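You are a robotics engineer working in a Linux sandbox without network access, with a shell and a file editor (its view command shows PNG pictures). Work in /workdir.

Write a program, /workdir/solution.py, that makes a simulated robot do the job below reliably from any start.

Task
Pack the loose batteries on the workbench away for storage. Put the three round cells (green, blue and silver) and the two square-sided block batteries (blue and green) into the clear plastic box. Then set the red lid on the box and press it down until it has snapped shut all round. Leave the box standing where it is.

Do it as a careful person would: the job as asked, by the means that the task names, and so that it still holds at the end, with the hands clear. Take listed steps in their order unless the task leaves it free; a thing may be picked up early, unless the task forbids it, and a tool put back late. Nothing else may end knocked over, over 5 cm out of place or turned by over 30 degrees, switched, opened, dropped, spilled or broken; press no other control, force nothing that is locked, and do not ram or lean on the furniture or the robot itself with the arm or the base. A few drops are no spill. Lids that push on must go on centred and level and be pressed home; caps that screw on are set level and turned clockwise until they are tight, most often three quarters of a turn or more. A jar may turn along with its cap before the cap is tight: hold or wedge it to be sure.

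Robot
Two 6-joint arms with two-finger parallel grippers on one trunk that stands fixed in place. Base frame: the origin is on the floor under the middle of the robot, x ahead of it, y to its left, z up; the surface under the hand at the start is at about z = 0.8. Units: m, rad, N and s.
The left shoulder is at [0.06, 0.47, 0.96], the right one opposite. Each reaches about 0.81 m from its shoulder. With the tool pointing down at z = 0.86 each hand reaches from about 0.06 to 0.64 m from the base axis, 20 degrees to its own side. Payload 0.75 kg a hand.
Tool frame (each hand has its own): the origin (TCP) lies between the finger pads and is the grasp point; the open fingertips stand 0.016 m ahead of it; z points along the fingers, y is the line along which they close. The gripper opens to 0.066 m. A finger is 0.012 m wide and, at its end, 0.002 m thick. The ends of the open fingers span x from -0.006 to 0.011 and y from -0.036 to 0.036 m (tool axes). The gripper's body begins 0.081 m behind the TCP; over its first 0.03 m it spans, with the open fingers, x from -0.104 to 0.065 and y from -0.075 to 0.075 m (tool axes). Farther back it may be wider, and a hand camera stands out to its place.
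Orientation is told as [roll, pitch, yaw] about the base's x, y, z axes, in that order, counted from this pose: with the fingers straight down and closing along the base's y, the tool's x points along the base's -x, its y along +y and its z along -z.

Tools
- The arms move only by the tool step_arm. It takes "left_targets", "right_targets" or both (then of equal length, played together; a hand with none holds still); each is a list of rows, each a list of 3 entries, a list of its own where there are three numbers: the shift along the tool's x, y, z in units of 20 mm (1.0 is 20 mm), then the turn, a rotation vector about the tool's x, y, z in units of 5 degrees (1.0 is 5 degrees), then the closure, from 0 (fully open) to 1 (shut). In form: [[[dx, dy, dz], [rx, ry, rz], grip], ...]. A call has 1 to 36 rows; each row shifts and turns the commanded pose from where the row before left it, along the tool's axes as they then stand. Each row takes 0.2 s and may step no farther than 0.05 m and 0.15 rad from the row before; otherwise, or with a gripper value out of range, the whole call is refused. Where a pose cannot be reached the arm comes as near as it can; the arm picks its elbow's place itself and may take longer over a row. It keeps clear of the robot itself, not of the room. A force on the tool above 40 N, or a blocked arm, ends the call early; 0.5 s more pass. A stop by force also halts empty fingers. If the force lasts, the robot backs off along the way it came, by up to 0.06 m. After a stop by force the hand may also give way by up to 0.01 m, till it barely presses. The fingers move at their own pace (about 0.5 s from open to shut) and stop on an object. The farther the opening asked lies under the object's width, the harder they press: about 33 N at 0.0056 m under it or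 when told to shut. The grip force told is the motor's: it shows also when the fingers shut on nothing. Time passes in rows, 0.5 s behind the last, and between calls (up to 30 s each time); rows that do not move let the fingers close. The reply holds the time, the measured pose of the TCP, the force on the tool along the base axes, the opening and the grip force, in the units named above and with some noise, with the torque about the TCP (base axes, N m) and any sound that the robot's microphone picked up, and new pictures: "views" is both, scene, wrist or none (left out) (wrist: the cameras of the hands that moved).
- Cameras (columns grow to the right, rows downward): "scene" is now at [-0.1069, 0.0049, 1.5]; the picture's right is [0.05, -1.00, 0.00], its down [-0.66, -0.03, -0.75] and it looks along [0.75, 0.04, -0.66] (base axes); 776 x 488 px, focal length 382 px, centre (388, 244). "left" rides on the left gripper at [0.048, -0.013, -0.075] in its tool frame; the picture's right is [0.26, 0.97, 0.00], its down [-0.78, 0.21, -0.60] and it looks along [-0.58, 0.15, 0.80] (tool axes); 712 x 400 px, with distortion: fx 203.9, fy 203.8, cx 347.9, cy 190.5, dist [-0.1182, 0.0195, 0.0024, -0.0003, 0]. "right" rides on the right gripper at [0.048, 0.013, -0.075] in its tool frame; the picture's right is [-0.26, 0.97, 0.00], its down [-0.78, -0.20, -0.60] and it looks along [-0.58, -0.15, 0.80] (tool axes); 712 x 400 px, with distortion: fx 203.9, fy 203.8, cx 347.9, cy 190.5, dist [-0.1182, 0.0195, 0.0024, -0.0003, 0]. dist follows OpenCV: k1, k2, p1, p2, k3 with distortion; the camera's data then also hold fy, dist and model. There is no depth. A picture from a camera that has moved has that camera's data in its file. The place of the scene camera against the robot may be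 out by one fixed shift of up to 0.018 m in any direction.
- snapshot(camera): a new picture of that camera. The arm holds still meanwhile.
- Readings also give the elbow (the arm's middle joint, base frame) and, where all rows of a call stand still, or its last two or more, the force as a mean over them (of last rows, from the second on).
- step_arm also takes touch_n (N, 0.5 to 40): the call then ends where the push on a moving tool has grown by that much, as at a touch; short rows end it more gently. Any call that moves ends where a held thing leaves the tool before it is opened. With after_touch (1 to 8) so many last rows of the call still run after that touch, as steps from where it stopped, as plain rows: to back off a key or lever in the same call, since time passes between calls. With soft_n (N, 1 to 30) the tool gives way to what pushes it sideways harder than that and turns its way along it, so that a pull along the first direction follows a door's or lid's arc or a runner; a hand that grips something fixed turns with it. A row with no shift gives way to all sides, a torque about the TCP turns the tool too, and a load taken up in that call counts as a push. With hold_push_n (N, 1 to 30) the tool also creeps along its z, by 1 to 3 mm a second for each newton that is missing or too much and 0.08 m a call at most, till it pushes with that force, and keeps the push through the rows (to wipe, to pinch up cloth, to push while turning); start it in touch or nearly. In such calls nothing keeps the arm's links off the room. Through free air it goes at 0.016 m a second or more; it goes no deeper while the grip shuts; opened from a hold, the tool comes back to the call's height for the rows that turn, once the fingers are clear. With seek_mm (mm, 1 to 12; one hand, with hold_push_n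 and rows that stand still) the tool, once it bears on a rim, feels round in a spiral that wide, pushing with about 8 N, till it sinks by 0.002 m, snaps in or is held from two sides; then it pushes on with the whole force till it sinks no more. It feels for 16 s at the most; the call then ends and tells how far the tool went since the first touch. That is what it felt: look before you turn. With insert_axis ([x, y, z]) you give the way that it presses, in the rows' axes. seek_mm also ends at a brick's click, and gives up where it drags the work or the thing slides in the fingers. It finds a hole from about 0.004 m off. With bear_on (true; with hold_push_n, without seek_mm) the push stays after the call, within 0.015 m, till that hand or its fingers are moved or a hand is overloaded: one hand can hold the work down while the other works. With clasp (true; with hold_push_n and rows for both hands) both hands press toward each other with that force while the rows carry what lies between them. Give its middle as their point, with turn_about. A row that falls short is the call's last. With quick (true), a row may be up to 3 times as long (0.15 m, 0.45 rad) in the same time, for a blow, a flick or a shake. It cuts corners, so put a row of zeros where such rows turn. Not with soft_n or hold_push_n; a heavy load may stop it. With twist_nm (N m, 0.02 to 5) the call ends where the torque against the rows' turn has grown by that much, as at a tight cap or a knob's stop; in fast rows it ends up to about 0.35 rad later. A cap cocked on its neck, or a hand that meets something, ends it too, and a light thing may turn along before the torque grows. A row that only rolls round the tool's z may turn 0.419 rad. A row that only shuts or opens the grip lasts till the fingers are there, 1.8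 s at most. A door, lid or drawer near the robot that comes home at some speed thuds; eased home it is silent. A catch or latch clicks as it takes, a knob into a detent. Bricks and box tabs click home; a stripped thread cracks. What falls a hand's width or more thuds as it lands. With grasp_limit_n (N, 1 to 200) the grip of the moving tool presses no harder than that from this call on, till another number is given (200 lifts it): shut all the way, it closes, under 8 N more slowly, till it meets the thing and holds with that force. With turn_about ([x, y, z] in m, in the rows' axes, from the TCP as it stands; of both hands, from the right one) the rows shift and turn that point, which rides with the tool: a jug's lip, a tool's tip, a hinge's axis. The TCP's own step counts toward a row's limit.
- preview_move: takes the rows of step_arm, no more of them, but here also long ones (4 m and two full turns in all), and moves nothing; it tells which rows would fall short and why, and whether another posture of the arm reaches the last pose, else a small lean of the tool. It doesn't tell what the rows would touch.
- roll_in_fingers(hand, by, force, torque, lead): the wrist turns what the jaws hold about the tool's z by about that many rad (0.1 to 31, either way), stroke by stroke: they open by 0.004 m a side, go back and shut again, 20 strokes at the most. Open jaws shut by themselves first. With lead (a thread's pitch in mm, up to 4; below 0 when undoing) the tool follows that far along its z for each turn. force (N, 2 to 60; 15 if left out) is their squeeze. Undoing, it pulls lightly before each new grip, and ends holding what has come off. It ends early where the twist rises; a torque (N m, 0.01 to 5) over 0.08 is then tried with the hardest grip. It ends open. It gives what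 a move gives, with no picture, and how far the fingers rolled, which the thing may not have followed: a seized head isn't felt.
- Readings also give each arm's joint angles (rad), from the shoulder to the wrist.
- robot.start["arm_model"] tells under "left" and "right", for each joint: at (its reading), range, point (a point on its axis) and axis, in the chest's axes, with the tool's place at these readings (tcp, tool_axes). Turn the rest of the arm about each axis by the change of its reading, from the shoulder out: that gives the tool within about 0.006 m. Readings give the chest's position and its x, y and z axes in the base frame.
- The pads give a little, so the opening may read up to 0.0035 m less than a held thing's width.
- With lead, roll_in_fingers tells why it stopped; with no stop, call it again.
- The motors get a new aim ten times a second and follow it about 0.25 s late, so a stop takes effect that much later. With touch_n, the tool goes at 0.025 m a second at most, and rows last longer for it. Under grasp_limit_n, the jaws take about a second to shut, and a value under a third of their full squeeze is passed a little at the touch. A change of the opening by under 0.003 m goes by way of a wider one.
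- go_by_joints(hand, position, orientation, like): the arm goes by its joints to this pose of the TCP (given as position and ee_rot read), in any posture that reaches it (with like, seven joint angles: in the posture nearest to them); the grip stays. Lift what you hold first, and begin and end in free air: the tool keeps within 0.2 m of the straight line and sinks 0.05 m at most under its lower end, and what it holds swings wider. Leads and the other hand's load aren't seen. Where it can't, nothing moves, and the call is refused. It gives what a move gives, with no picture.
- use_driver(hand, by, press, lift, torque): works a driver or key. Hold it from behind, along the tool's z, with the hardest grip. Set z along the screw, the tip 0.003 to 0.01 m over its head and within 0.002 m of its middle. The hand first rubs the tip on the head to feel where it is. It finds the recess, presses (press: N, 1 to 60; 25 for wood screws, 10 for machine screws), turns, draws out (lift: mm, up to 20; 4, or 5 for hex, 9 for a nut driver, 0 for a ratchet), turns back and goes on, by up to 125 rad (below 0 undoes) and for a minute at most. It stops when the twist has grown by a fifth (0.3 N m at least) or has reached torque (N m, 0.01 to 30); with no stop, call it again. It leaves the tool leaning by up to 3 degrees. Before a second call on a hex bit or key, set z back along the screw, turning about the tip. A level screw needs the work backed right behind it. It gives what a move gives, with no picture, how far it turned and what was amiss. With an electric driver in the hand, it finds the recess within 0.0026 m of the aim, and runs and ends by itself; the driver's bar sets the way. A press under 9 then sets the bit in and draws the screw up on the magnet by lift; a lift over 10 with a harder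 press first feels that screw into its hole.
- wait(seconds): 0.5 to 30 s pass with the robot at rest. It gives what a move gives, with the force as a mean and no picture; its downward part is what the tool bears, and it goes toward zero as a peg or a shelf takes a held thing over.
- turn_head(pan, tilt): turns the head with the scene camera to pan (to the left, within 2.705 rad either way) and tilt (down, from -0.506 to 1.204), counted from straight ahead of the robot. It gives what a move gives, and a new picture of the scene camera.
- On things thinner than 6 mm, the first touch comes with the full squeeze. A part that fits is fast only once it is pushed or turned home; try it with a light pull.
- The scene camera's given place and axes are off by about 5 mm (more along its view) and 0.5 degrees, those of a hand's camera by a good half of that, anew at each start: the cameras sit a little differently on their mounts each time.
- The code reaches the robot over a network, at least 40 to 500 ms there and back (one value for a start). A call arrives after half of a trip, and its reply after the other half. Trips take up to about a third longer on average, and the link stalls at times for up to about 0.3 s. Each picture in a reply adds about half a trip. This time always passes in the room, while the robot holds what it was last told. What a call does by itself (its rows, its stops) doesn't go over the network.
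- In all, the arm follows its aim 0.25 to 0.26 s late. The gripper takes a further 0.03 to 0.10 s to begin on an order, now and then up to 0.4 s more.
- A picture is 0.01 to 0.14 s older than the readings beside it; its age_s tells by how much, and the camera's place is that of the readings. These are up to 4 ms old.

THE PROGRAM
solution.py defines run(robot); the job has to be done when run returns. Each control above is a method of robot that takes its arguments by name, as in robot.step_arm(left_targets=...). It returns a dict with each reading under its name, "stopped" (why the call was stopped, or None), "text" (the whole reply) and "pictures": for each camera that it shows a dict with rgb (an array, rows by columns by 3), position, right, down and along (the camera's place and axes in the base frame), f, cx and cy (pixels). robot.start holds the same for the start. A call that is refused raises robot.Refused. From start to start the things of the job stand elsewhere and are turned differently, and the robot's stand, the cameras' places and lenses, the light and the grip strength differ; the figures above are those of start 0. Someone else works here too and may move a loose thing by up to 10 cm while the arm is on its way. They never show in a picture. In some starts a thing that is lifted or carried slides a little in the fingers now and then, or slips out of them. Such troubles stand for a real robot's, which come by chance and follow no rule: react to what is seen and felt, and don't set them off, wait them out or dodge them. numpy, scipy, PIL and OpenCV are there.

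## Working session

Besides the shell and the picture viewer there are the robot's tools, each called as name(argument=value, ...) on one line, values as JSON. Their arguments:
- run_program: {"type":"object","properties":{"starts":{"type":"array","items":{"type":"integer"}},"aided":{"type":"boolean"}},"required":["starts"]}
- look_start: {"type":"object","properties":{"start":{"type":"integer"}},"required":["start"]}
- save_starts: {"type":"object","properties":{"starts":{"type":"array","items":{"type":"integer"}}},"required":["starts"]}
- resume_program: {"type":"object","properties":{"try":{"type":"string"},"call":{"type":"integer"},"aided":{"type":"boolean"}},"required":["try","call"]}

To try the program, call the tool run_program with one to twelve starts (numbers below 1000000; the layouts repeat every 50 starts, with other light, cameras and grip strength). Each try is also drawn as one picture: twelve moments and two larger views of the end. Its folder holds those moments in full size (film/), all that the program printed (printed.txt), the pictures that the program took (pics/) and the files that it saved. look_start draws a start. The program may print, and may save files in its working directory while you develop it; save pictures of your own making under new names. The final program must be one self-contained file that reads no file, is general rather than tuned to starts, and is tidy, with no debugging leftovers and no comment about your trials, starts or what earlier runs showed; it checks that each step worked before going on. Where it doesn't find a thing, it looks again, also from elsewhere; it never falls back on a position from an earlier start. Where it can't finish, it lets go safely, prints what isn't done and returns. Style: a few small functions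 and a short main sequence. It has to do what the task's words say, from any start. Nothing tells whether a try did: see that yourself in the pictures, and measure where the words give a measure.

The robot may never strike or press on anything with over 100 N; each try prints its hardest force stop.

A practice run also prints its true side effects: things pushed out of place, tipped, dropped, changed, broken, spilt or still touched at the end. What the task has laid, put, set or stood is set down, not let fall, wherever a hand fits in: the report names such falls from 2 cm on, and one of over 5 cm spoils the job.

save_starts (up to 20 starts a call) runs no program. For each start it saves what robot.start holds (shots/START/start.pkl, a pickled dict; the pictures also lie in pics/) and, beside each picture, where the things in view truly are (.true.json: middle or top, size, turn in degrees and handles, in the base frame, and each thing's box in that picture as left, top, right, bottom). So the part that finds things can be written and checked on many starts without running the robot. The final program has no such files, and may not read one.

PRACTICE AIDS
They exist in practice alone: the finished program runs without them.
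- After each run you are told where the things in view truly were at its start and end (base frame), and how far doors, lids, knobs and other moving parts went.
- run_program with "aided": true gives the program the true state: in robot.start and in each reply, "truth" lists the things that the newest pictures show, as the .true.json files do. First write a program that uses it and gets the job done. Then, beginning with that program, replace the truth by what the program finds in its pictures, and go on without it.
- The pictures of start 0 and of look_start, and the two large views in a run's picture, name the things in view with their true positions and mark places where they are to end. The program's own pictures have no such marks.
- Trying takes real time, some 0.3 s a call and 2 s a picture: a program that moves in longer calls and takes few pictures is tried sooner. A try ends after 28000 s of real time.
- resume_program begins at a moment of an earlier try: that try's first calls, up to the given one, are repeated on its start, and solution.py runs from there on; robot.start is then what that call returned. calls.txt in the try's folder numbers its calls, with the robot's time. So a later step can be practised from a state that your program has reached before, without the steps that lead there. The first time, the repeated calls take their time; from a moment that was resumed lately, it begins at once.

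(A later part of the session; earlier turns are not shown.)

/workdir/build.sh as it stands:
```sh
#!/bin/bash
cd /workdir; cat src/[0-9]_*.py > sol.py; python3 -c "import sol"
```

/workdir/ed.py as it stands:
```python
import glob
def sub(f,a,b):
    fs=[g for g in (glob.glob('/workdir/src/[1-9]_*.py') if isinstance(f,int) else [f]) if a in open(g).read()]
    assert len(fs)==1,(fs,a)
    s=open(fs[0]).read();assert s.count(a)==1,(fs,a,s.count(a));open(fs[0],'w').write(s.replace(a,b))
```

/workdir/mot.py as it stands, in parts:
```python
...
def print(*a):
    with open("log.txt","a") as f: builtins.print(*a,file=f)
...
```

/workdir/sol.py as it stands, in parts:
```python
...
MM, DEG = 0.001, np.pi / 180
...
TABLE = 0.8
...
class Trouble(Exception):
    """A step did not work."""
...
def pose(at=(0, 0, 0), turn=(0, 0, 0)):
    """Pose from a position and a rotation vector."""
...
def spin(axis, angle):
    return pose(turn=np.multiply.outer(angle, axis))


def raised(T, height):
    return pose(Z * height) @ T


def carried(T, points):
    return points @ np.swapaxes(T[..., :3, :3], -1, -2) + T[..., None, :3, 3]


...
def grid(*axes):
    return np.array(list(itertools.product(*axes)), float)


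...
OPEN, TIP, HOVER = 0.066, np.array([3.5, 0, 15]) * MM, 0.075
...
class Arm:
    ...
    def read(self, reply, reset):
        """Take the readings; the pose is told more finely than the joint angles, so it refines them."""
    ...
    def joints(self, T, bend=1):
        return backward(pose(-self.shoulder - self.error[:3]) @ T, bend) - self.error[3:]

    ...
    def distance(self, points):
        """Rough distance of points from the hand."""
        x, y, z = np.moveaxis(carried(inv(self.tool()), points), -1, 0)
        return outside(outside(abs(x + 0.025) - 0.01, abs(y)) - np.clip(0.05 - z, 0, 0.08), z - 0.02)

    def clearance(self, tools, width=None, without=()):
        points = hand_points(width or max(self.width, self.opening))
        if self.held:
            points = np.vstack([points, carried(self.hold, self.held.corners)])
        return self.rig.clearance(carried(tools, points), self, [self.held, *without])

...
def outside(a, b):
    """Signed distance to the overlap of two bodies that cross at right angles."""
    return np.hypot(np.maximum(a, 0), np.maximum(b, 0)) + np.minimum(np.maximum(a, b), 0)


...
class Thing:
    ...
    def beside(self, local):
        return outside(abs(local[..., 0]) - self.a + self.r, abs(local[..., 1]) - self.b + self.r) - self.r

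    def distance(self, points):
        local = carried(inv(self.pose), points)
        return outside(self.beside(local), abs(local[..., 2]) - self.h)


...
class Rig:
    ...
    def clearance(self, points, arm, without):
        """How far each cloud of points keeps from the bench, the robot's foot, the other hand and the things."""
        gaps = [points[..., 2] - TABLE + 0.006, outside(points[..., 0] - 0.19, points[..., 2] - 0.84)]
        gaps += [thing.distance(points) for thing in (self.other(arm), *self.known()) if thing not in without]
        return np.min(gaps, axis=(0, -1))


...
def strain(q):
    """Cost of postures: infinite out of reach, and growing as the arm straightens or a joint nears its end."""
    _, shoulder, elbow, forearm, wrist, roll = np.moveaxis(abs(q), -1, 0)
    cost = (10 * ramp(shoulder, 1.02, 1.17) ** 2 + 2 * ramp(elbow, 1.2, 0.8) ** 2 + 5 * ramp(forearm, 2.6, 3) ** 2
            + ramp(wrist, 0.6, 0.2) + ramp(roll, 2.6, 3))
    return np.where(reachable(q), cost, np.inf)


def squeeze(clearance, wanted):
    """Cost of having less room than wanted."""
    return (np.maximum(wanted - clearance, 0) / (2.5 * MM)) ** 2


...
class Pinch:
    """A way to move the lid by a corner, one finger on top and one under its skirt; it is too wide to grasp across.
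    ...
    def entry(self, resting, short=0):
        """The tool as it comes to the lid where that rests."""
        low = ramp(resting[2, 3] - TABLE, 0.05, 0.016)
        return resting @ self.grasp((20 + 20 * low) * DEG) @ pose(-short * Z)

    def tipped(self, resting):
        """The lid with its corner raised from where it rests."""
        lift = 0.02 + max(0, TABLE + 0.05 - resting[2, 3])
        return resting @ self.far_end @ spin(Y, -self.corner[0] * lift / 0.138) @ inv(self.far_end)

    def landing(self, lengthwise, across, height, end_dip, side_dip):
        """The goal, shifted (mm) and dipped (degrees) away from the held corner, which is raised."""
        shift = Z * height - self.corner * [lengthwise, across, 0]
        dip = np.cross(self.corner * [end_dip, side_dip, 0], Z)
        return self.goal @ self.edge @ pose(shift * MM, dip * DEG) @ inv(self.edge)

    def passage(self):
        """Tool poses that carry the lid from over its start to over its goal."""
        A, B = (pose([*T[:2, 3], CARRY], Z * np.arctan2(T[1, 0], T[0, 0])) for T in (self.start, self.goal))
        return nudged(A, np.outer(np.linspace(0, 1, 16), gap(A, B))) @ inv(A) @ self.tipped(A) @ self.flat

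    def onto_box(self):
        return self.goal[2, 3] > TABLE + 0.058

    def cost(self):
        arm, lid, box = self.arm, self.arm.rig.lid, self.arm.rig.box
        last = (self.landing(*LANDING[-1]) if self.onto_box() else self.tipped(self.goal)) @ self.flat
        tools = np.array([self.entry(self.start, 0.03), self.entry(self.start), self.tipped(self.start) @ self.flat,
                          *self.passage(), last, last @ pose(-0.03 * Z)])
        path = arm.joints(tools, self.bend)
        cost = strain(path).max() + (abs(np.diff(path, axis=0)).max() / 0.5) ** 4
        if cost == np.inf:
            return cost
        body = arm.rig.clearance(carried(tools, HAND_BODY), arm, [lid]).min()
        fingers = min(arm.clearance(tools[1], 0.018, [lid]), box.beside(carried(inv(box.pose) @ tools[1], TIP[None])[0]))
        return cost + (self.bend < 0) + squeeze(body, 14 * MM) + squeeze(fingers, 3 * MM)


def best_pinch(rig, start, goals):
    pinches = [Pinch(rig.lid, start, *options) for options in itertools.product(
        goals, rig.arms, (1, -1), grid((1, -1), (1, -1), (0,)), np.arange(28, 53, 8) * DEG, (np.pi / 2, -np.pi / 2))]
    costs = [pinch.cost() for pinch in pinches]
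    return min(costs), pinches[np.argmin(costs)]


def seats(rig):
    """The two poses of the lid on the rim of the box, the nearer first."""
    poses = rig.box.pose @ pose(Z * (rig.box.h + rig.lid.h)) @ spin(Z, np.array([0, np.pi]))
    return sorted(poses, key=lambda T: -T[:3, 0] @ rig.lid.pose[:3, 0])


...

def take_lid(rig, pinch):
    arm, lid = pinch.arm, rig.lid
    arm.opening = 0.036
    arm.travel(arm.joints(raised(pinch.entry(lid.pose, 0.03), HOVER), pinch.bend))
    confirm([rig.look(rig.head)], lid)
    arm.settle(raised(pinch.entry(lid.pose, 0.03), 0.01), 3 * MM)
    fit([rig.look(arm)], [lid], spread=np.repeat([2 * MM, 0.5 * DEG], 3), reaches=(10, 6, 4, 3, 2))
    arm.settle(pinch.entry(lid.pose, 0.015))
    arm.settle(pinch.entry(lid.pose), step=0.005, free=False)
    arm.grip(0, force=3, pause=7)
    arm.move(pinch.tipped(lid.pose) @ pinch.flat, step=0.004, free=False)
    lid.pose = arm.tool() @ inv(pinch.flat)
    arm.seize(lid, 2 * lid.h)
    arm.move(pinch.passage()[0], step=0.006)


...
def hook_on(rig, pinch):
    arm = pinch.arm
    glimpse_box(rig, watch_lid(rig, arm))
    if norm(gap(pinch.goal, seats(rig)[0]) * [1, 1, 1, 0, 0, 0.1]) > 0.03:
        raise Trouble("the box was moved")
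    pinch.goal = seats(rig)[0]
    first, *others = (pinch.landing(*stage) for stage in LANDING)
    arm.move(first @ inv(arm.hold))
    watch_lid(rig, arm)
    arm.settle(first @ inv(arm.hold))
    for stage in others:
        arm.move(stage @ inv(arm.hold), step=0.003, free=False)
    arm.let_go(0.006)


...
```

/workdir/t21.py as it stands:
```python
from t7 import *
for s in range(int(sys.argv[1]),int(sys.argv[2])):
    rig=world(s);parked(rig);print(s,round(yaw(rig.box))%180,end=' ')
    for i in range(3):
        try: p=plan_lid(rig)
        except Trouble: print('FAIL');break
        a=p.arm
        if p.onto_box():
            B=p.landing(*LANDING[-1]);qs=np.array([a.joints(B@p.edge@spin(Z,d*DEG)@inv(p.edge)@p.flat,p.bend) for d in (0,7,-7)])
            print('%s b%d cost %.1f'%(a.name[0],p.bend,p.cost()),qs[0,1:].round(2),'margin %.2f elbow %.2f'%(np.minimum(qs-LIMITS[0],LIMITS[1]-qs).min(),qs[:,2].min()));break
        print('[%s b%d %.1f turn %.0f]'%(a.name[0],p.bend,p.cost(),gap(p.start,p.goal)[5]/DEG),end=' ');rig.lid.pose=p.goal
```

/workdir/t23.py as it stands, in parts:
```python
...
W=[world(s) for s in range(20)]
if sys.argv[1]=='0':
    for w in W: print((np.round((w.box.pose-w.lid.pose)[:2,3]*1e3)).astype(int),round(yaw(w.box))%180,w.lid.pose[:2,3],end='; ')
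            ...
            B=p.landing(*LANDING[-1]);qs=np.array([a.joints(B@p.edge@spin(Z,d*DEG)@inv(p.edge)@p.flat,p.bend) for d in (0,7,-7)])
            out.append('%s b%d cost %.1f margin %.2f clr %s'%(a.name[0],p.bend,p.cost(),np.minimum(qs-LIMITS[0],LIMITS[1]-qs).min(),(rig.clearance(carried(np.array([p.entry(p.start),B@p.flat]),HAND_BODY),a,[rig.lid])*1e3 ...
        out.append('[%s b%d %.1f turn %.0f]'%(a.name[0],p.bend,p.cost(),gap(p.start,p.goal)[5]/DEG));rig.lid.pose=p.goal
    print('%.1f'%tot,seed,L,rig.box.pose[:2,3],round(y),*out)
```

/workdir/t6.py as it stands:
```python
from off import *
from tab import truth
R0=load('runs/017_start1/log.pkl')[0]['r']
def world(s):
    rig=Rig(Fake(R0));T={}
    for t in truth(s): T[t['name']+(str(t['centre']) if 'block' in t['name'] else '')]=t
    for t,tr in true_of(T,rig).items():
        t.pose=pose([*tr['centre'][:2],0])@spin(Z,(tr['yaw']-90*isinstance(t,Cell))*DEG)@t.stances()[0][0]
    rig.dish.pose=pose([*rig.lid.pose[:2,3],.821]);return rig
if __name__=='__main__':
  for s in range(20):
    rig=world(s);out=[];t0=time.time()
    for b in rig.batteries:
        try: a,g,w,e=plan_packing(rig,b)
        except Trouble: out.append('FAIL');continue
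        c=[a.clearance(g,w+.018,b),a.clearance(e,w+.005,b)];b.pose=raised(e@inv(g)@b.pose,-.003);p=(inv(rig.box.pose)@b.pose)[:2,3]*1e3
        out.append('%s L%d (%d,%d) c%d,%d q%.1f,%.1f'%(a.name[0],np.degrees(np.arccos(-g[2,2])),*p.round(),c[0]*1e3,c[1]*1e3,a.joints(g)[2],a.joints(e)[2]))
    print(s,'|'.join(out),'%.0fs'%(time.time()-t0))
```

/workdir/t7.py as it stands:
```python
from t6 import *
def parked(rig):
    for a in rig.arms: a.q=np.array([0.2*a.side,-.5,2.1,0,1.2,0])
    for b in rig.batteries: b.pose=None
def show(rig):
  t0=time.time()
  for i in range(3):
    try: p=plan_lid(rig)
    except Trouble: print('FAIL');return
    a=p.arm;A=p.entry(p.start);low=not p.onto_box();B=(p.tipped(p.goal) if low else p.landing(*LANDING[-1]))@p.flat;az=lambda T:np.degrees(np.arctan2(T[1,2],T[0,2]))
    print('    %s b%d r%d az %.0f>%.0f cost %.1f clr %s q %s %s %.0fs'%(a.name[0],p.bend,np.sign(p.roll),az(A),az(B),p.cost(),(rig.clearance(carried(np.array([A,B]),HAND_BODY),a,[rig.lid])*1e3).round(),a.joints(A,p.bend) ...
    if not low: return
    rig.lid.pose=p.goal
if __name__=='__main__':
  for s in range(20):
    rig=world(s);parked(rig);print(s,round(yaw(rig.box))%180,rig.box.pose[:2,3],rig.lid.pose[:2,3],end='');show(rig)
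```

```bash
cd /workdir && cat > t24.py <<'E'
from t7 import *
def rand(seed):
    rng=np.random.default_rng(seed);rig=world(0);parked(rig)
    L=np.array([rng.choice([.41,.36,.31]),rng.choice([-.24,-.19,-.14])]);rig.lid.pose[:2,3]=L;rig.dish.pose[:2,3]=L
    y=rng.uniform(0,180);rig.box.pose=pose([*(L+[rng.uniform(-.045,.005),rng.uniform(.18,.25)]),.8298],Z*y*DEG);return rig
if __name__=='__main__':
  for s in map(int,sys.argv[1:]):
    rig=rand(s);print(s,round(yaw(rig.box))%180,rig.box.pose[:2,3],rig.lid.pose[:2,3]);R=[]
    for o in itertools.product(seats(rig)[:1], rig.arms, (0,), grid((1, -1), (1, -1), (0,))):
      best=[]
      for bend,*o2 in itertools.product((1,-1),np.arange(28, 53, 8) * DEG, (np.pi / 2, -np.pi / 2)):
        p=Pinch(rig.lid,rig.lid.pose,o[0],o[1],bend,o[3],*o2);a=p.arm;B=p.landing(*LANDING[-1]);T=B@p.flat
        tools=np.array([T,T@pose(-.03*Z)]);q=a.joints(tools,p.bend);c=strain(q).max();b=rig.clearance(carried(tools,HAND_BODY),a,[rig.lid]).min()
        E=np.array([p.entry(rig.lid.pose@spin(Z,t*DEG)) for t in range(0,360,10)]);ce=strain(a.joints(E,bend));be=rig.clearance(carried(E,HAND_BODY),a,[rig.lid]);k=np.argmin(ce+squeeze(be,.014))
        best.append((c+squeeze(b,.014)+min(ce[k]+squeeze(be[k],.014),100),'   %s b%d %s a%.0f r%d az %.0f strain %.1f body %.0f %s | entry az %.0f strain %.1f body %.0f'%(a.name[0],p.bend,o[3][:2],o2[0]/DEG,np.sign(o2[1]),np.arctan2(T[1,2],T[0,2])/DEG,c,b/MM,q[0,1:].round(2),np.arctan2(E[k,1,2],E[k,0,2])/DEG,ce[k],be[k]/MM)))
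      R.append(min(best))
    for c,t in sorted(R)[:3]:
        if c<500: print(t)
E
python3 t24.py 89 76 59 53 5 3 2 171 164 15 105 92 187 193 56 145
```

```text
89 139 [ 0.3  -0.01] [ 0.31 -0.19]
   l b-1 [-1.  1.] a44 r1 az -86 strain 0.0 body 18 [ 0.49  2.39  0.75 -1.2   1.35] | entry az -94 strain 0.0 body 6
   r b-1 [ 1. -1.] a28 r-1 az 111 strain 0.0 body -18 [ 0.65  1.92 -1.55 -1.34 -1.  ] | entry az 72 strain 0.0 body 13
   r b1 [-1. -1.] a28 r-1 az -13 strain 0.2 body -27 [ 1.    1.15 -1.25  1.73  0.64] | entry az 98 strain 0.0 body 13
76 177 [0.35 0.09] [ 0.36 -0.14]
   l b1 [1. 1.] a52 r1 az -130 strain 0.1 body 17 [ 0.99  1.18 -1.23  1.76 -2.43] | entry az -38 strain 0.0 body 11
   l b-1 [-1.  1.] a52 r1 az -55 strain 0.0 body -17 [ 0.44  2.66 -0.11 -1.36  1.53] | entry az -62 strain 0.1 body 13
   r b-1 [-1. -1.] a52 r-1 az 50 strain 0.0 body -19 [ 0.63  1.98  0.62 -0.95 -1.82] | entry az 122 strain 0.0 body 13
59 149 [0.27 0.02] [ 0.31 -0.19]
   l b1 [-1.  1.] a52 r-1 az -84 strain 0.0 body -1 [ 0.45  2.54 -2.53  1.28  1.44] | entry az -122 strain 0.5 body 6
   r b-1 [ 1. -1.] a28 r1 az 121 strain 0.0 body -15 [ 0.74  1.72 -1.65 -1.4   2.26] | entry az 72 strain 0.0 body 13
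   r b-1 [-1. -1.] a28 r-1 az -3 strain 0.0 body -27 [ 0.93  1.29  1.84 -1.63 -2.45] | entry az 98 strain 0.0 body 13
53 129 [0.28 0.01] [ 0.31 -0.24]
   l b-1 [-1.  1.] a52 r-1 az -103 strain 0.0 body 17 [ 0.54  2.24  1.26 -1.28 -1.97] | entry az -72 strain 0.6 body 7
   r b-1 [ 1. -1.] a52 r-1 az 77 strain 0.0 body -20 [ 0.49  2.4  -0.6  -1.19 -1.47] | entry az 58 strain 0.0 body 13
   l b-1 [-1. -1.] a28 r-1 az -23 strain 0.0 body -27 [ 0.58  2.09 -1.42 -1.29 -1.09] | entry az -62 strain 0.4 body 7
5 145 [0.29 0.06] [ 0.31 -0.14]
   l b-1 [-1.  1.] a52 r1 az -87 strain 0.0 body 17 [ 0.45  2.58  0.91 -1.33  1.43] | entry az -132 strain 0.7 body 7
   r b-1 [ 1. -1.] a28 r1 az 117 strain 0.0 body -13 [ 0.79  1.6  -1.58 -1.33  2.33] | entry az 72 strain 0.0 body 13
   r b-1 [-1. -1.] a36 r-1 az 2 strain 0.2 body -28 [ 1.02  1.1   1.77 -1.55 -2.56] | entry az 106 strain 0.0 body 13
3 43 [ 0.31 -0.02] [ 0.31 -0.24]
   l b-1 [-1. -1.] a44 r1 az -93 strain 0.0 body 17 [ 0.59  2.1   1.12 -1.17  1.19] | entry az -106 strain 5.7 body 7
   r b-1 [1. 1.] a28 r-1 az 71 strain 0.0 body -10 [ 0.44  2.55 -0.35 -1.25 -1.51] | entry az 118 strain 0.0 body 13
   r b-1 [ 1. -1.] a28 r1 az 15 strain 0.0 body -27 [ 0.62  2.    1.53 -1.34  1.03] | entry az 72 strain 0.0 body 13
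2 54 [ 0.31 -0.05] [ 0.31 -0.24]
   l b-1 [-1. -1.] a52 r-1 az -74 strain 0.0 body 17 [ 0.54  2.23  0.49 -1.07 -1.7 ] | entry az -78 strain 0.5 body 4
   r b-1 [1. 1.] a52 r1 az 106 strain 0.0 body -20 [ 0.55  2.2  -1.5  -1.36  2.01] | entry az 142 strain 0.0 body 13
   r b-1 [ 1. -1.] a28 r1 az 26 strain 0.0 body -27 [ 0.5   2.34  1.24 -1.28  1.27] | entry az 72 strain 0.0 body 13
171 137 [ 0.29 -0.04] [ 0.31 -0.24]
   l b-1 [-1.  1.] a44 r-1 az -88 strain 0.0 body 17 [ 0.52  2.29  0.75 -1.14 -1.84] | entry az -94 strain 0.0 body 3
   r b-1 [ 1. -1.] a36 r-1 az 100 strain 0.0 body -21 [ 0.55  2.17 -1.39 -1.3  -1.18] | entry az 64 strain 0.0 body 13
   r b1 [-1. -1.] a28 r-1 az -15 strain 0.0 body -27 [ 0.93  1.29 -1.2   1.74  0.73] | entry az 98 strain 0.0 body 13
164 64 [ 0.33 -0.05] [ 0.36 -0.24]
   l b-1 [-1. -1.] a44 r-1 az -72 strain 0.0 body 18 [ 0.54  2.22  0.47 -1.05 -1.71] | entry az -36 strain 0.0 body 7
   r b-1 [1. 1.] a52 r1 az 116 strain 0.0 body -20 [ 0.68  1.88 -1.72 -1.47  2.21] | entry az 62 strain 0.0 body 13
   r b-1 [ 1. -1.] a28 r1 az 36 strain 0.0 body -23 [ 0.46  2.48  0.82 -1.24  1.41] | entry az 62 strain 0.0 body 13
15 147 [0.28 0.04] [ 0.31 -0.14]
   l b-1 [-1.  1.] a52 r1 az -86 strain 0.0 body 11 [ 0.45  2.58  0.77 -1.32  1.44] | entry az -132 strain 0.7 body 8
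   r b-1 [ 1. -1.] a28 r1 az 119 strain 0.0 body -15 [ 0.77  1.65 -1.61 -1.36  2.3 ] | entry az 72 strain 0.0 body 13
   r b1 [-1. -1.] a28 r-1 az -5 strain 1.3 body -27 [ 1.05  1.05 -1.31  1.66  0.56] | entry az 98 strain 0.0 body 13
105 178 [0.37 0.03] [ 0.41 -0.19]
   l b-1 [-1.  1.] a52 r-1 az -54 strain 0.0 body -1 [ 0.48  2.43 -0.18 -1.17 -1.58] | entry az -32 strain 0.8 body 13
   r b-1 [-1. -1.] a52 r1 az 51 strain 0.0 body -9 [ 0.54  2.23  0.39 -1.06  1.48] | entry az 122 strain 0.0 body 13
92 14 [0.33 0.01] [ 0.36 -0.19]
   l b-1 [-1. -1.] a44 r-1 az -122 strain 0.0 body 18 [ 0.9   1.35  1.76 -1.53 -2.41] | entry az -36 strain 0.0 body 7
   r b-1 [1. 1.] a52 r1 az 66 strain 0.0 body -3 [ 0.49  2.4  -0.08 -1.15  1.64] | entry az 62 strain 0.0 body 13
   r b-1 [ 1. -1.] a28 r1 az -14 strain 1.8 body -27 [ 1.05  1.04  1.87 -1.71  0.55] | entry az 62 strain 0.0 body 13
187 63 [ 0.34 -0.04] [ 0.36 -0.24]
   l b-1 [-1. -1.] a44 r-1 az -73 strain 0.0 body 18 [ 0.54  2.22  0.54 -1.06 -1.73] | entry az -36 strain 0.0 body 7
   r b-1 [1. 1.] a52 r1 az 115 strain 0.0 body -20 [ 0.69  1.86 -1.7  -1.45  2.22] | entry az 62 strain 0.0 body 13
   r b-1 [ 1. -1.] a28 r1 az 35 strain 0.0 body -22 [ 0.47  2.42  0.84 -1.22  1.37] | entry az 62 strain 0.0 body 13
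193 45 [ 0.35 -0.  ] [ 0.36 -0.19]
   l b-1 [-1. -1.] a44 r-1 az -90 strain 0.0 body 18 [ 0.62  2.01  1.2  -1.17 -2.02] | entry az -36 strain 0.0 body 10
   r b-1 [1. 1.] a28 r-1 az 73 strain 0.0 body -16 [ 0.49  2.37 -0.57 -1.15 -1.41] | entry az 118 strain 0.0 body 13
   r b-1 [ 1. -1.] a28 r1 az 17 strain 0.0 body -25 [ 0.63  1.98  1.37 -1.25  1.03] | entry az 62 strain 0.0 body 13
56 3 [0.36 0.09] [ 0.36 -0.14]
   l b-1 [-1. -1.] a52 r1 az -125 strain 0.0 body 17 [ 0.95  1.26  1.88 -1.69  0.73] | entry az -38 strain 0.0 body 13
   r b-1 [1. 1.] a52 r1 az 55 strain 0.0 body -3 [ 0.61  2.03  0.35 -0.93  1.45] | entry az 62 strain 0.0 body 13
   l b-1 [ 1. -1.] a52 r1 az -49 strain 0.0 body -17 [ 0.44  2.61 -0.28 -1.31  1.55] | entry az -62 strain 0.1 body 13
145 48 [0.36 0.  ] [ 0.36 -0.19]
   l b-1 [-1. -1.] a52 r-1 az -79 strain 0.0 body 17 [ 0.57  2.14  0.93 -1.13 -1.87] | entry az -38 strain 0.0 body 10
   r b-1 [1. 1.] a36 r1 az 85 strain 0.0 body -21 [ 0.54  2.21 -0.95 -1.15  1.91] | entry az 126 strain 0.0 body 13
   r b-1 [ 1. -1.] a28 r1 az 20 strain 0.0 body -22 [ 0.61  2.02  1.28 -1.21  1.06] | entry az 62 strain 0.0 body 13
```

```bash
cd /workdir && python3 - <<'E'
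from ed import sub
sub(8,'''    def onto_box(self):
        return self.goal[2, 3] > TABLE + 0.058
''','''    def onto_box(self):
        """Whether the goal is the lid's seat, not a place on the way."""
        return self.goal[2, 3] > TABLE + 0.058 and abs(self.goal[:3, 0] @ self.arm.rig.box.pose[:3, 0]) > 0.9
''')
sub(8,'''        fingers = min(arm.clearance(tools[1], 0.018, [lid]), box.beside(carried(inv(box.pose) @ tools[1], TIP[None])[0]))
''','''        ends = tools[[1] if self.onto_box() else [1, -2]]
        fingers = min(arm.clearance(ends, 0.018, [lid]).min(), box.beside(carried(inv(box.pose) @ ends, TIP[None])).min())
''')
sub(8,'''def best_pinch(rig, start, goals):
    pinches = [Pinch(rig.lid, start, *options) for options in itertools.product(
        goals, rig.arms, (1, -1), grid((1, -1), (1, -1), (0,)), np.arange(28, 53, 8) * DEG, (np.pi / 2, -np.pi / 2))]
''','''def best_pinch(rig, start, goal):
    """Cost and pinch of the best way to bring the lid to a goal, either end first."""
    pinches = [Pinch(rig.lid, start, *options) for options in itertools.product(
        (goal, goal @ spin(Z, np.pi)), rig.arms, (1, -1), grid((1, -1), (1, -1), (0,)),
        np.arange(28, 53, 8) * DEG, (np.pi / 2, -np.pi / 2))]
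''')
s=open('src/8_lid.py').read()
a,b=s.index('def seats(rig):'),s.index('def take_lid(')
s=s[:a]+'''def seat(rig):
    """The nearer of the lid's two poses on the rim of the box."""
    poses = rig.box.pose @ pose(Z * (rig.box.h + rig.lid.h)) @ spin(Z, np.array([0, np.pi]))
    return max(poses, key=lambda T: T[:3, 0] @ rig.lid.pose[:3, 0])


def plan_lid(rig):
    """The next move of the lid: to its seat or, where no arm can do that well, round on the dish or across the box."""
    best, plan = best_pinch(rig, rig.lid.pose, seat(rig))
    on_dish = raised(rig.dish.pose, rig.dish.h + rig.lid.h) @ spin(Z, np.arange(0, 180, 15) * DEG)
    for between in (*on_dish, *seat(rig) @ spin(Z, np.arange(60, 121, 15) * DEG)):
        if best > 5:
            cost, pinch = best_pinch(rig, rig.lid.pose, between)
            cost += 4 + best_pinch(rig, between, seat(rig))[0]
            if cost < best:
                best, plan = cost, pinch
    if best > 50:
        raise Trouble("no way to take the lid to the box")
    return plan


'''+s[b:]
s=s.replace('seats(rig)[0]','seat(rig)')
open('src/8_lid.py','w').write(s)
E
./build.sh; grep -n 'seats' sol.py; sed -i "s/turn %.0f\]'%(a.name\[0\],p.bend,p.cost(),gap(p.start,p.goal)\[5\]\/DEG)/turn %.0f %s]'%(a.name[0],p.bend,p.cost(),gap(p.start,p.goal)[5]\/DEG,'BOX%.0f'%(gap(rig.box.pose,p.goal)[5]\/DEG%180) if p.goal[2,3]>.86 else '')/" t21.py t23.py; sed -i "s/^if sys.argv\[1\]=='0'/if 0/" t23.py
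time (python3 t21.py 0 10 > /tmp/a & python3 t21.py 10 20 > /tmp/b; wait; cat /tmp/a /tmp/b);  (timeout 480 python3 -u t23.py 0 100 > /tmp/a & timeout 480 python3 -u t23.py 100 200 > /tmp/b; wait); cat /tmp/a /tmp/b | sort -rn > /tmp/c; head -12 /tmp/c; awk '{n[int($1/3)*3]++} END{for(k in n) print k,n[k]}' /tmp/c | sort -n | paste -sd';'; grep -c BOX /tmp/c
```

```text
0 9 [r b1 0.4 turn -30 ] r b-1 cost 2.5 [ 0.48  2.4   0.14 -1.14  1.57] margin 0.67 elbow 2.38
1 54 [r b1 1.8 turn -60 ] l b1 cost 1.4 [ 0.52  2.28 -1.76  1.31  1.23] margin 0.66 elbow 2.18
2 112 [r b1 1.7 turn 75 ] l b-1 cost 1.9 [ 0.65  1.92  1.39 -1.24  0.99] margin 0.50 elbow 1.81
3 4 [r b1 0.5 turn 30 ] r b1 cost 2.3 [ 1.    1.14  1.37  1.57 -0.63] margin 0.12 elbow 0.95
4 154 [r b-1 3.3 turn 4 BOX120] l b1 cost 0.5 [ 0.48  2.4  -2.73  1.15  1.44] margin 0.08 elbow 2.36
5 98 r b-1 cost 1.7 [ 0.47  2.43 -0.31 -1.16 -1.51] margin 0.64 elbow 2.40
6 99 r b-1 cost 2.1 [ 0.5   2.33 -0.29 -1.09  1.64] margin 0.70 elbow 2.29
7 117 [r b1 0.7 turn 60 ] l b-1 cost 10.8 [ 0.58  2.11  1.05 -1.13 -1.98] margin 0.60 elbow 2.02
8 90 r b1 cost 1.1 [0.46 2.46 2.74 1.19 1.65] margin 0.06 elbow 2.42
9 91 r b-1 cost 8.2 [ 0.43  2.63 -0.23 -1.31  1.58] margin 0.45 elbow 2.60
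10 7 [r b1 0.7 turn 60 ] r b1 cost 10.1 [1.11 0.93 1.28 1.75 2.58] margin -0.02 elbow 0.67
11 90 r b1 cost 0.5 [ 0.86  1.45  1.52  1.36 -0.71] margin 0.28 elbow 1.30
12 90 r b-1 cost 1.5 [ 0.5   2.34 -0.27 -1.09 -1.5 ] margin 0.70 elbow 2.31
13 109 r b1 cost 0.5 [0.98 1.19 1.21 1.77 2.48] margin 0.15 elbow 1.02
14 171 [r b1 0.6 turn 60 ] r b1 cost 4.2 [1.08 0.99 1.48 1.37 2.62] margin 0.02 elbow 0.75
15 170 [r b1 0.6 turn 60 ] r b1 cost 2.9 [1.05 1.05 1.51 1.34 2.59] margin 0.06 elbow 0.82
16 5 [r b1 0.7 turn 60 ] r b1 cost 5.5 [1.07 1.01 1.28 1.73 2.54] margin 0.04 elbow 0.79
17 147 [r b-1 1.5 turn -3 BOX120] l b-1 cost 1.1 [ 0.53  2.24  0.13 -1.02  1.51] margin 0.67 elbow 2.23
18 178 [r b1 0.5 turn 30 ] r b1 cost 2.1 [1.03 1.08 1.35 1.6  2.55] margin 0.08 elbow 0.87
19 35 r b1 cost 2.2 [ 0.49  2.35  2.83  1.1  -1.47] margin -0.02 elbow 2.31
99.0 53 [ 0.31 -0.24] [0.28 0.01] 129 FAIL
99.0 171 [ 0.31 -0.24] [ 0.29 -0.04] 137 FAIL
41.0 2 [ 0.31 -0.24] [ 0.31 -0.05] 54 [r b1 0.5 turn -30 ] l b1 cost 41.0 margin 0.56 clr [ 1. 19.]
38.3 105 [ 0.41 -0.19] [0.37 0.03] 178 [r b-1 2.7 turn 13 BOX105] l b-1 cost 38.3 margin 0.64 clr [31. 16.]
36.1 3 [ 0.31 -0.24] [ 0.31 -0.02] 43 [r b1 1.8 turn -60 ] l b1 cost 36.1 margin 0.59 clr [ 7. 17.]
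34.2 59 [ 0.31 -0.19] [0.27 0.02] 149 [l b1 9.2 turn -1 BOX120] l b1 cost 34.2 margin 0.27 clr [31.  3.]
31.3 187 [ 0.36 -0.24] [ 0.34 -0.04] 63 l b-1 cost 31.3 margin 0.67 clr [ 5. 17.]
30.9 193 [ 0.36 -0.19] [ 0.35 -0.  ] 45 l b-1 cost 30.9 margin 0.60 clr [ 6. 17.]
28.2 145 [ 0.36 -0.19] [0.36 0.  ] 48 l b-1 cost 28.2 margin 0.58 clr [ 1. 17.]
25.9 182 [ 0.31 -0.24] [ 0.29 -0.04] 57 [r b1 0.7 turn -45 ] l b1 cost 25.9 margin 0.61 clr [ 2. 19.]
18.2 18 [ 0.31 -0.19] [ 0.28 -0.  ] 129 l b1 cost 18.2 margin 0.19 clr [ 7. 19.]
15.4 67 [ 0.31 -0.19] [0.29 0.01] 23 [r b1 1.8 turn -60 ] l b1 cost 15.4 margin 0.40 clr [ 7. 18.]
0 112;3 27;6 20;9 14;12 1;15 1;18 1;24 1;27 1;30 2;33 1;36 2;39 1;99 2
27
real	0m56.192s
user	1m51.083s
sys	0m0.086s
```

```bash
cd /workdir && cat > t25.py <<'E'
from t24 import *
def why(p):
    arm, lid, box = p.arm, p.arm.rig.lid, p.arm.rig.box;rig=arm.rig
    last = (p.landing(*LANDING[-1]) if p.onto_box() else p.tipped(p.goal)) @ p.flat
    tools = np.array([p.entry(p.start, 0.03), p.entry(p.start), p.tipped(p.start) @ p.flat,*p.passage(), last, last @ pose(-0.03 * Z)])
    path = arm.joints(tools, p.bend);P=carried(tools, HAND_BODY);az=lambda T:np.arctan2(T[1,2],T[0,2])/DEG
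    g={'tab':P[...,2]-TABLE+.006,'foot':outside(P[...,0]-.19,P[...,2]-.84),'dish':rig.dish.distance(P),'box':box.distance(P)};k=min(g,key=lambda k:g[k].min());i,j=np.unravel_index(g[k].argmin(),g[k].shape)
    ends = tools[[1] if p.onto_box() else [1, -2]]
    return '%.1f %s b%d az %.0f>%.0f s%.1f j%.1f %s %.0f@%d%s f%.0f'%(p.cost(),arm.name[0],p.bend,az(tools[0]),az(last),strain(path).max(),abs(np.diff(path,axis=0)).max(),k,g[k].min()/MM,i,(HAND_BODY[j]/MM).round().astype(int),min(arm.clearance(ends, 0.018, [lid]).min(), box.beside(carried(inv(box.pose) @ ends, TIP[None])).min())/MM)
if __name__=='__main__':
  for s in map(int,sys.argv[1:]):
    rig=rand(s);print(s,round(yaw(rig.box))%180,rig.box.pose[:2,3],rig.lid.pose[:2,3])
    for t in (60,90,120):
        b=seat(rig)@spin(Z,t*DEG);print('  ',t,why(best_pinch(rig,rig.lid.pose,b)[1]),'|',why(best_pinch(rig,b,seat(rig))[1]))
E
python3 t25.py 53 171 2 105 3 59 187 193
```

```text
53 129 [0.28 0.01] [ 0.31 -0.24]
   60 120.4 l b-1 az -54>-134 s0.2 j0.3 foot -13@0[  20   75 -102] f-3 | 192.4 l b-1 az -19>-79 s0.0 j0.3 foot -15@1[-20  75 -73] f-15
   90 21.0 r b1 az 126>76 s0.6 j0.2 foot 3@20[  20  -75 -102] f1 | 192.4 l b-1 az -13>-103 s0.0 j0.3 foot -15@1[-20 -75 -73] f-15
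   120 47.8 l b-1 az -62>-82 s0.4 j0.2 foot -2@0[  20   75 -102] f-3 | 0.1 l b1 az -139>-79 s0.0 j0.3 tab 19@19[-20  75 -73] f28
171 137 [ 0.29 -0.04] [ 0.31 -0.24]
   60 64.7 l b-1 az -62>-135 s0.4 j0.3 box -4@1[ -20   75 -102] f-4 | 192.4 l b-1 az -19>-80 s0.0 j0.2 foot -15@1[-20  75 -73] f-15
   90 64.6 l b-1 az -62>-105 s0.4 j0.2 box -4@1[ -20   75 -102] f-4 | 192.4 l b-1 az -5>-96 s0.0 j0.3 foot -15@1[-20 -75 -73] f-15
   120 64.6 l b-1 az -62>-75 s0.4 j0.2 box -4@1[ -20   75 -102] f-4 | 0.2 l b1 az -139>-80 s0.2 j0.2 tab 18@19[-20  75 -73] f28
2 54 [ 0.31 -0.05] [ 0.31 -0.24]
   60 0.5 r b1 az 118>142 s0.0 j0.2 tab 13@1[-20  75 -73] f2 | 192.3 l b-1 az -22>-82 s0.0 j0.2 foot -15@1[-20  75 -73] f-15
   90 83.3 r b1 az 62>115 s0.0 j0.5 dish -7@19[ 20 -75 -73] f-7 | 192.4 l b-1 az -0>-90 s0.0 j0.3 foot -15@1[-20  75 -73] f-15
   120 42.9 r b1 az 62>145 s0.9 j0.5 foot -2@0[  20  -75 -102] f2 | 244.4 r b-1 az 46>106 s0.0 j0.3 dish -20@20[   0  -75 -102] f-15
105 178 [0.37 0.03] [ 0.41 -0.19]
   60 12.2 l b-1 az -38>-69 s0.0 j0.2 box 6@1[ -30   30 -120] f-0 | 103.0 l b-1 az 6>-54 s0.0 j0.2 foot -10@2[  20  -75 -102] f-5
   90 1.5 r b-1 az 62>60 s0.0 j0.3 tab 13@1[-20 -75 -73] f2 | 156.2 l b-1 az -128>-38 s0.2 j0.3 foot -17@20[ 20  75 -88] f21
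   120 56.7 l b-1 az -62>-33 s0.5 j0.2 box -4@2[ 20 -60 -88] f-3 | 38.2 l b-1 az -114>-54 s0.0 j0.2 foot -1@20[  20   75 -102] f27
3 43 [ 0.31 -0.02] [ 0.31 -0.24]
   60 0.4 r b1 az 118>131 s0.0 j0.2 tab 13@1[-20 -75 -73] f2 | 95.9 r b-1 az 131>71 s0.0 j0.3 dish -10@19[  20   75 -102] f28
   90 126.0 l b1 az -62>-19 s0.5 j0.2 foot -11@19[ 20  75 -73] f-11 | 192.4 l b-1 az 5>-85 s0.0 j0.3 foot -15@1[-20  75 -73] f-15
   120 42.0 r b1 az 62>134 s0.0 j0.5 foot -2@0[  20  -75 -102] f2 | 192.4 r b-1 az 11>71 s0.0 j0.3 foot -15@1[-20  75 -73] f-15
59 149 [0.27 0.02] [ 0.31 -0.19]
   60 77.6 r b1 az 142>82 s0.2 j0.2 foot -6@19[  20  -75 -102] f-6 | 192.4 l b-1 az -23>-84 s0.0 j0.3 foot -15@1[-20 -75 -73] f-15
   90 9.2 l b1 az -118>-150 s1.8 j0.1 box 7@1[-51 -21 -97] f2 | 192.4 l b-1 az 7>-84 s0.0 j0.3 foot -15@1[-20 -75 -73] f-15
   120 9.2 l b1 az -118>-120 s1.8 j0.1 box 7@1[-51 -21 -97] f2 | 34.2 l b1 az -143>-84 s0.0 j0.2 foot -1@20[  20   75 -102] f27
187 63 [ 0.34 -0.04] [ 0.36 -0.24]
   60 94.2 l b-1 az -62>-28 s0.6 j0.2 foot -8@19[ 20  75 -73] f-8 | 181.7 l b-1 az -29>-89 s0.0 j0.2 foot -15@1[ 20  75 -73] f-15
   90 0.7 r b1 az 62>124 s0.0 j0.3 tab 13@1[-20 -75 -73] f2 | 192.4 l b-1 az 1>-89 s0.0 j0.3 foot -15@1[-20  75 -73] f-15
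   120 30.1 r b1 az 38>130 s1.3 j0.5 foot 1@0[  20  -75 -102] f-0 | 5.2 l b-1 az -125>-65 s0.4 j0.2 tab 17@19[-20 -75 -73] f-2
193 45 [ 0.35 -0.  ] [ 0.36 -0.19]
   60 1.1 r b1 az 118>134 s0.7 j0.1 tab 13@1[-20  75 -73] f2 | 32.1 l b-1 az -47>-107 s0.0 j0.2 foot 0@0[ 20  75 -88] f8
   90 124.3 r b1 az -46>0 s0.0 j0.1 foot -10@19[ 20  75 -88] f-10 | 192.4 l b-1 az 7>-82 s0.0 j0.3 foot -15@1[  0 -75 -73] f-15
   120 1.5 r b1 az 54>129 s0.1 j0.4 tab 13@1[-20  75 -73] f1 | 192.6 l b-1 az 13>-107 s0.0 j0.4 foot -15@1[-20  75 -73] f-15
```

```bash
cd /workdir && cp src/8_lid.py /tmp/8_relay.py && python3 - <<'E'
from ed import sub
sub(8,'''        self.start, self.goal, self.arm, self.bend, self.corner, self.roll = start, goal, arm, bend, corner, roll
''','''        self.start, self.goal, self.arm, self.bend = start, goal, arm, bend
        self.corner, self.angle, self.roll = corner, angle, roll
''')
sub(8,'''        clear_of_tab = (angle + 82 * DEG) / 3
''','''        clear_of_tab = max(37 * DEG, (angle + 82 * DEG) / 3)
''')
sub(8,'''        return cost + (self.bend < 0) + squeeze(body, 14 * MM) + squeeze(fingers, 3 * MM)''','''        skew = (self.angle / DEG - 42) / 20
        return cost + (self.bend < 0) + skew ** 2 + squeeze(body, 14 * MM) + squeeze(fingers, 3 * MM)''')
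sub(8,'''np.arange(28, 53, 8) * DEG''','''np.arange(12, 85, 8) * DEG''')
sub(8,'''(*on_dish, *seat(rig) @ spin(Z, np.arange(60, 121, 15) * DEG))''','''on_dish''')
E
./build.sh; sed -i "s/'%s b%d cost %.1f/'a%.0f '%(p.angle\/DEG)+'%s b%d cost %.1f/; s/'\[%s b%d %.1f/'a%.0f'%(p.angle\/DEG)+'[%s b%d %.1f/" t21.py t23.py
time (python3 t21.py 0 10 > /tmp/a & python3 t21.py 10 20 > /tmp/b; wait; cat /tmp/a /tmp/b);  (timeout 450 python3 -u t23.py 0 100 > /tmp/a & timeout 450 python3 -u t23.py 100 200 > /tmp/b; wait); cat /tmp/a /tmp/b | sort -rn > /tmp/c; head -12 /tmp/c; awk '{n[int($1/3)*3]++} END{for(k in n) print k,n[k]}' /tmp/c | sort -n | paste -sd';'; grep -c turn /tmp/c
```

```text
0 9 a28[r b1 1.0 turn -30 ] a44 r b-1 cost 2.6 [ 0.48  2.4   0.14 -1.14  1.57] margin 0.67 elbow 2.38
1 54 a44[r b1 1.8 turn -60 ] a28 l b1 cost 1.9 [ 0.52  2.28 -1.76  1.31  1.23] margin 0.66 elbow 2.19
2 112 a28[r b1 1.0 turn 30 ] a20 l b-1 cost 2.8 [ 0.49  2.37 -0.29 -1.11  1.65] margin 0.70 elbow 2.33
3 4 a28[r b1 1.0 turn 30 ] a52 r b1 cost 2.6 [ 1.    1.14  1.37  1.57 -0.63] margin 0.12 elbow 0.95
4 154 a36 r b1 cost 8.1 [ 1.12  0.88  1.41  1.5  -0.45] margin -0.06 elbow 0.58
5 98 a28 r b-1 cost 2.2 [ 0.47  2.43 -0.31 -1.16 -1.51] margin 0.64 elbow 2.40
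6 99 a36 r b-1 cost 2.1 [ 0.5   2.33 -0.29 -1.09  1.64] margin 0.70 elbow 2.29
7 117 a20 r b1 cost 2.3 [1.01 1.12 1.22 1.77 2.51] margin 0.11 elbow 0.93
8 90 a28 r b1 cost 1.7 [0.46 2.46 2.74 1.19 1.65] margin 0.06 elbow 2.42
9 91 a20 r b1 cost 1.9 [ 0.43  2.6   2.64  1.29 -1.51] margin 0.16 elbow 2.55
10 7 a28[r b1 1.2 turn 60 ] a60 r b1 cost 4.2 [ 1.02  1.11  1.35  1.62 -0.64] margin 0.09 elbow 0.91
11 90 a28 r b1 cost 1.0 [ 0.86  1.44  1.52  1.36 -0.71] margin 0.28 elbow 1.30
12 90 a28 r b-1 cost 2.0 [ 0.5   2.34 -0.27 -1.09 -1.5 ] margin 0.70 elbow 2.31
13 109 a28 r b1 cost 1.0 [0.98 1.19 1.21 1.77 2.48] margin 0.15 elbow 1.02
14 171 a28[r b1 1.1 turn 60 ] a60 r b1 cost 3.9 [ 1.    1.16  1.59  1.25 -0.63] margin 0.13 elbow 0.97
15 170 a28[r b1 1.1 turn 60 ] a52 r b1 cost 3.1 [1.05 1.05 1.51 1.34 2.59] margin 0.06 elbow 0.82
16 5 a28[r b1 1.2 turn 60 ] a60 r b1 cost 3.9 [ 0.99  1.17  1.35  1.6  -0.67] margin 0.13 elbow 0.99
17 147 a36[r b1 1.7 turn 75 ] a28 l b-1 cost 2.8 [ 0.53  2.24  0.13 -1.02  1.51] margin 0.67 elbow 2.23
18 178 a28[r b1 1.0 turn 30 ] a44 r b1 cost 2.1 [1.03 1.08 1.35 1.6  2.55] margin 0.08 elbow 0.87
19 35 a28 r b1 cost 2.7 [ 0.49  2.35  2.83  1.1  -1.47] margin -0.02 elbow 2.31
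40.8 2 [ 0.31 -0.24] [ 0.31 -0.05] 54 a28[r b1 1.0 turn -30 ] a28 l b1 cost 40.8 margin 0.56 clr [ 1. 19.]
36.1 3 [ 0.31 -0.24] [ 0.31 -0.02] 43 a44[r b1 1.8 turn -60 ] a44 l b1 cost 36.1 margin 0.59 clr [ 7. 17.]
25.4 15 [ 0.31 -0.14] [0.28 0.04] 147 a28[r b1 0.9 turn 15 ] a60 l b1 cost 25.4 margin 0.52 clr [ 7. 16.]
13.6 6 [ 0.36 -0.19] [0.33 0.02] 62 a12 l b1 cost 13.6 margin 0.13 clr [ 7. 18.]
11.7 24 [ 0.36 -0.24] [ 0.34 -0.02] 73 a28[r b1 0.9 turn 15 ] a20 l b-1 cost 11.7 margin 0.62 clr [ 7. 19.]
11.6 145 [ 0.36 -0.19] [0.36 0.  ] 48 a28[r b1 0.9 turn 15 ] a20 l b-1 cost 11.6 margin 0.34 clr [ 7. 19.]
10.2 10 [ 0.31 -0.14] [0.31 0.05] 37 a44[r b1 1.8 turn -60 ] a28 l b1 cost 10.2 margin 0.50 clr [ 7. 19.]
10.0 16 [ 0.36 -0.19] [0.32 0.01] 78 a20 l b1 cost 10.0 margin 0.31 clr [11. 19.]
9.3 17 [ 0.31 -0.14] [0.29 0.07] 29 a44[r b1 1.8 turn -60 ] a28 l b1 cost 9.3 margin 0.44 clr [10. 19.]
9.1 152 [ 0.31 -0.24] [ 0.27 -0.02] 47 a44[r b1 1.8 turn -60 ] a52 l b1 cost 9.1 margin 0.35 clr [13. 17.]
8.9 41 [ 0.36 -0.14] [0.32 0.1 ] 138 a28 l b1 cost 8.9 margin 0.30 clr [ 8. 19.]
8.8 106 [ 0.36 -0.14] [0.32 0.07] 7 a28[r b1 1.1 turn 60 ] a68 r b1 cost 8.8 margin 0.02 clr [13. 15.]
0 55;3 26;6 17;9 6;12 1;24 1;36 1;39 1
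31
real	1m14.983s
user	2m17.413s
sys	0m0.080s
```

```bash
cd /workdir && cat > t26.py <<'E'
from t25 import *
for s in map(int,sys.argv[1:]):
    rig=rand(s);print(s,round(yaw(rig.box))%180,rig.box.pose[:2,3],rig.lid.pose[:2,3]);R={}
    for t in range(0,180,15):
        st=rig.lid.pose@spin(Z,t*DEG);goal=seat(rig)
        for o in itertools.product((goal, goal @ spin(Z, np.pi)), rig.arms, (1, -1), grid((1, -1), (1, -1), (0,)),np.arange(12, 85, 8) * DEG, (np.pi / 2, -np.pi / 2)):
            p=Pinch(rig.lid,st,*o);c=p.cost();k=(p.arm.name,round(p.angle/DEG)//30)
            if c<R.get(k,(300,))[0]: R[k]=(c,'   t%d a%.0f '%(t,p.angle/DEG)+why(p))
    for c,t in sorted(R.values())[:4]: print(t)
E
python3 t26.py 2 3 15 > /tmp/a & python3 t26.py 171 105 6 > /tmp/b; wait; cat /tmp/a /tmp/b
```

```text
2 54 [ 0.31 -0.05] [ 0.31 -0.24]
   t150 a28 40.8 l b1 az -92>-98 s0.0 j0.3 box -1@2[ 20 -75 -73] f-3
   t135 a60 50.3 l b-1 az -75>-66 s0.6 j0.3 box -2@0[ -20  -60 -102] f-3
   t150 a36 55.1 l b1 az -84>-90 s0.3 j0.3 box -3@0[  20   60 -102] f-4
   t150 a84 161.0 r b1 az 144>138 s0.0 j0.2 dish -17@19[  0  60 -73] f-1
3 43 [ 0.31 -0.02] [ 0.31 -0.24]
   t105 a68 31.6 l b1 az -97>-69 s6.5 j0.5 box 3@2[  30   30 -140] f-1
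   t120 a44 36.1 l b1 az -106>-93 s6.5 j0.3 box 1@0[ -20  -75 -102] f0
   t135 a28 49.1 l b1 az -107>-109 s1.4 j0.2 box -2@0[-20 -75 -73] f-2
   t165 a20 50.1 r b-1 az 95>63 s0.0 j0.3 dish -3@19[-20 -75 -88] f1
15 147 [0.28 0.04] [ 0.31 -0.14]
   t15 a60 25.4 l b1 az -135>-94 s6.9 j0.3 box 6@2[-20 -75 -73] f-3
   t60 a12 39.7 r b1 az 138>135 s0.0 j0.1 dish -1@19[ 20 -60 -73] f1
   t15 a52 40.3 l b1 az -127>-86 s0.2 j0.3 box -1@2[ 20  75 -73] f-2
   t75 a36 161.1 r b1 az 129>111 s0.0 j0.2 dish -18@20[ 20 -75 -88] f1
171 137 [ 0.29 -0.04] [ 0.31 -0.24]
   t45 a52 46.7 l b1 az -97>-96 s0.0 j0.2 box -2@0[ -20   60 -102] f-2
   t45 a60 51.6 l b1 az -105>-104 s0.0 j0.2 box -3@0[-20  75 -88] f-3
   t30 a28 52.4 l b-1 az -88>-71 s0.2 j0.3 box -3@0[  20  -75 -102] f-3
   t45 a12 130.1 r b1 az 123>125 s0.0 j0.2 dish -14@19[ 20 -60 -73] f1
105 178 [0.37 0.03] [ 0.41 -0.19]
   t90 a60 5.4 r b1 az 120>118 s0.8 j0.1 tab 11@2[-20  75 -73] f-1
   t105 a60 8.9 l b-1 az -45>-62 s0.2 j0.5 foot 9@20[ -20  -75 -102] f-1
   t105 a52 44.7 l b-1 az -37>-54 s0.0 j0.4 box -2@2[-113   21  -97] f-0
   t15 a52 88.6 r b1 az -23>51 s0.7 j0.2 foot -9@20[  20  -75 -102] f-0
6 62 [0.33 0.02] [ 0.36 -0.19]
   t135 a28 8.7 l b1 az -107>-90 s0.7 j0.2 box 7@2[ -30  -30 -120] f2
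   t120 a44 15.1 l b1 az -106>-74 s6.2 j0.3 box 7@2[ 60  24 -90] f0
   t105 a68 24.3 l b-1 az -97>-50 s4.1 j0.4 box 5@12[ 20  75 -73] f-1
   t150 a84 102.8 r b1 az 144>146 s0.6 j0.2 dish -10@19[ 20 -60 -73] f-1
```

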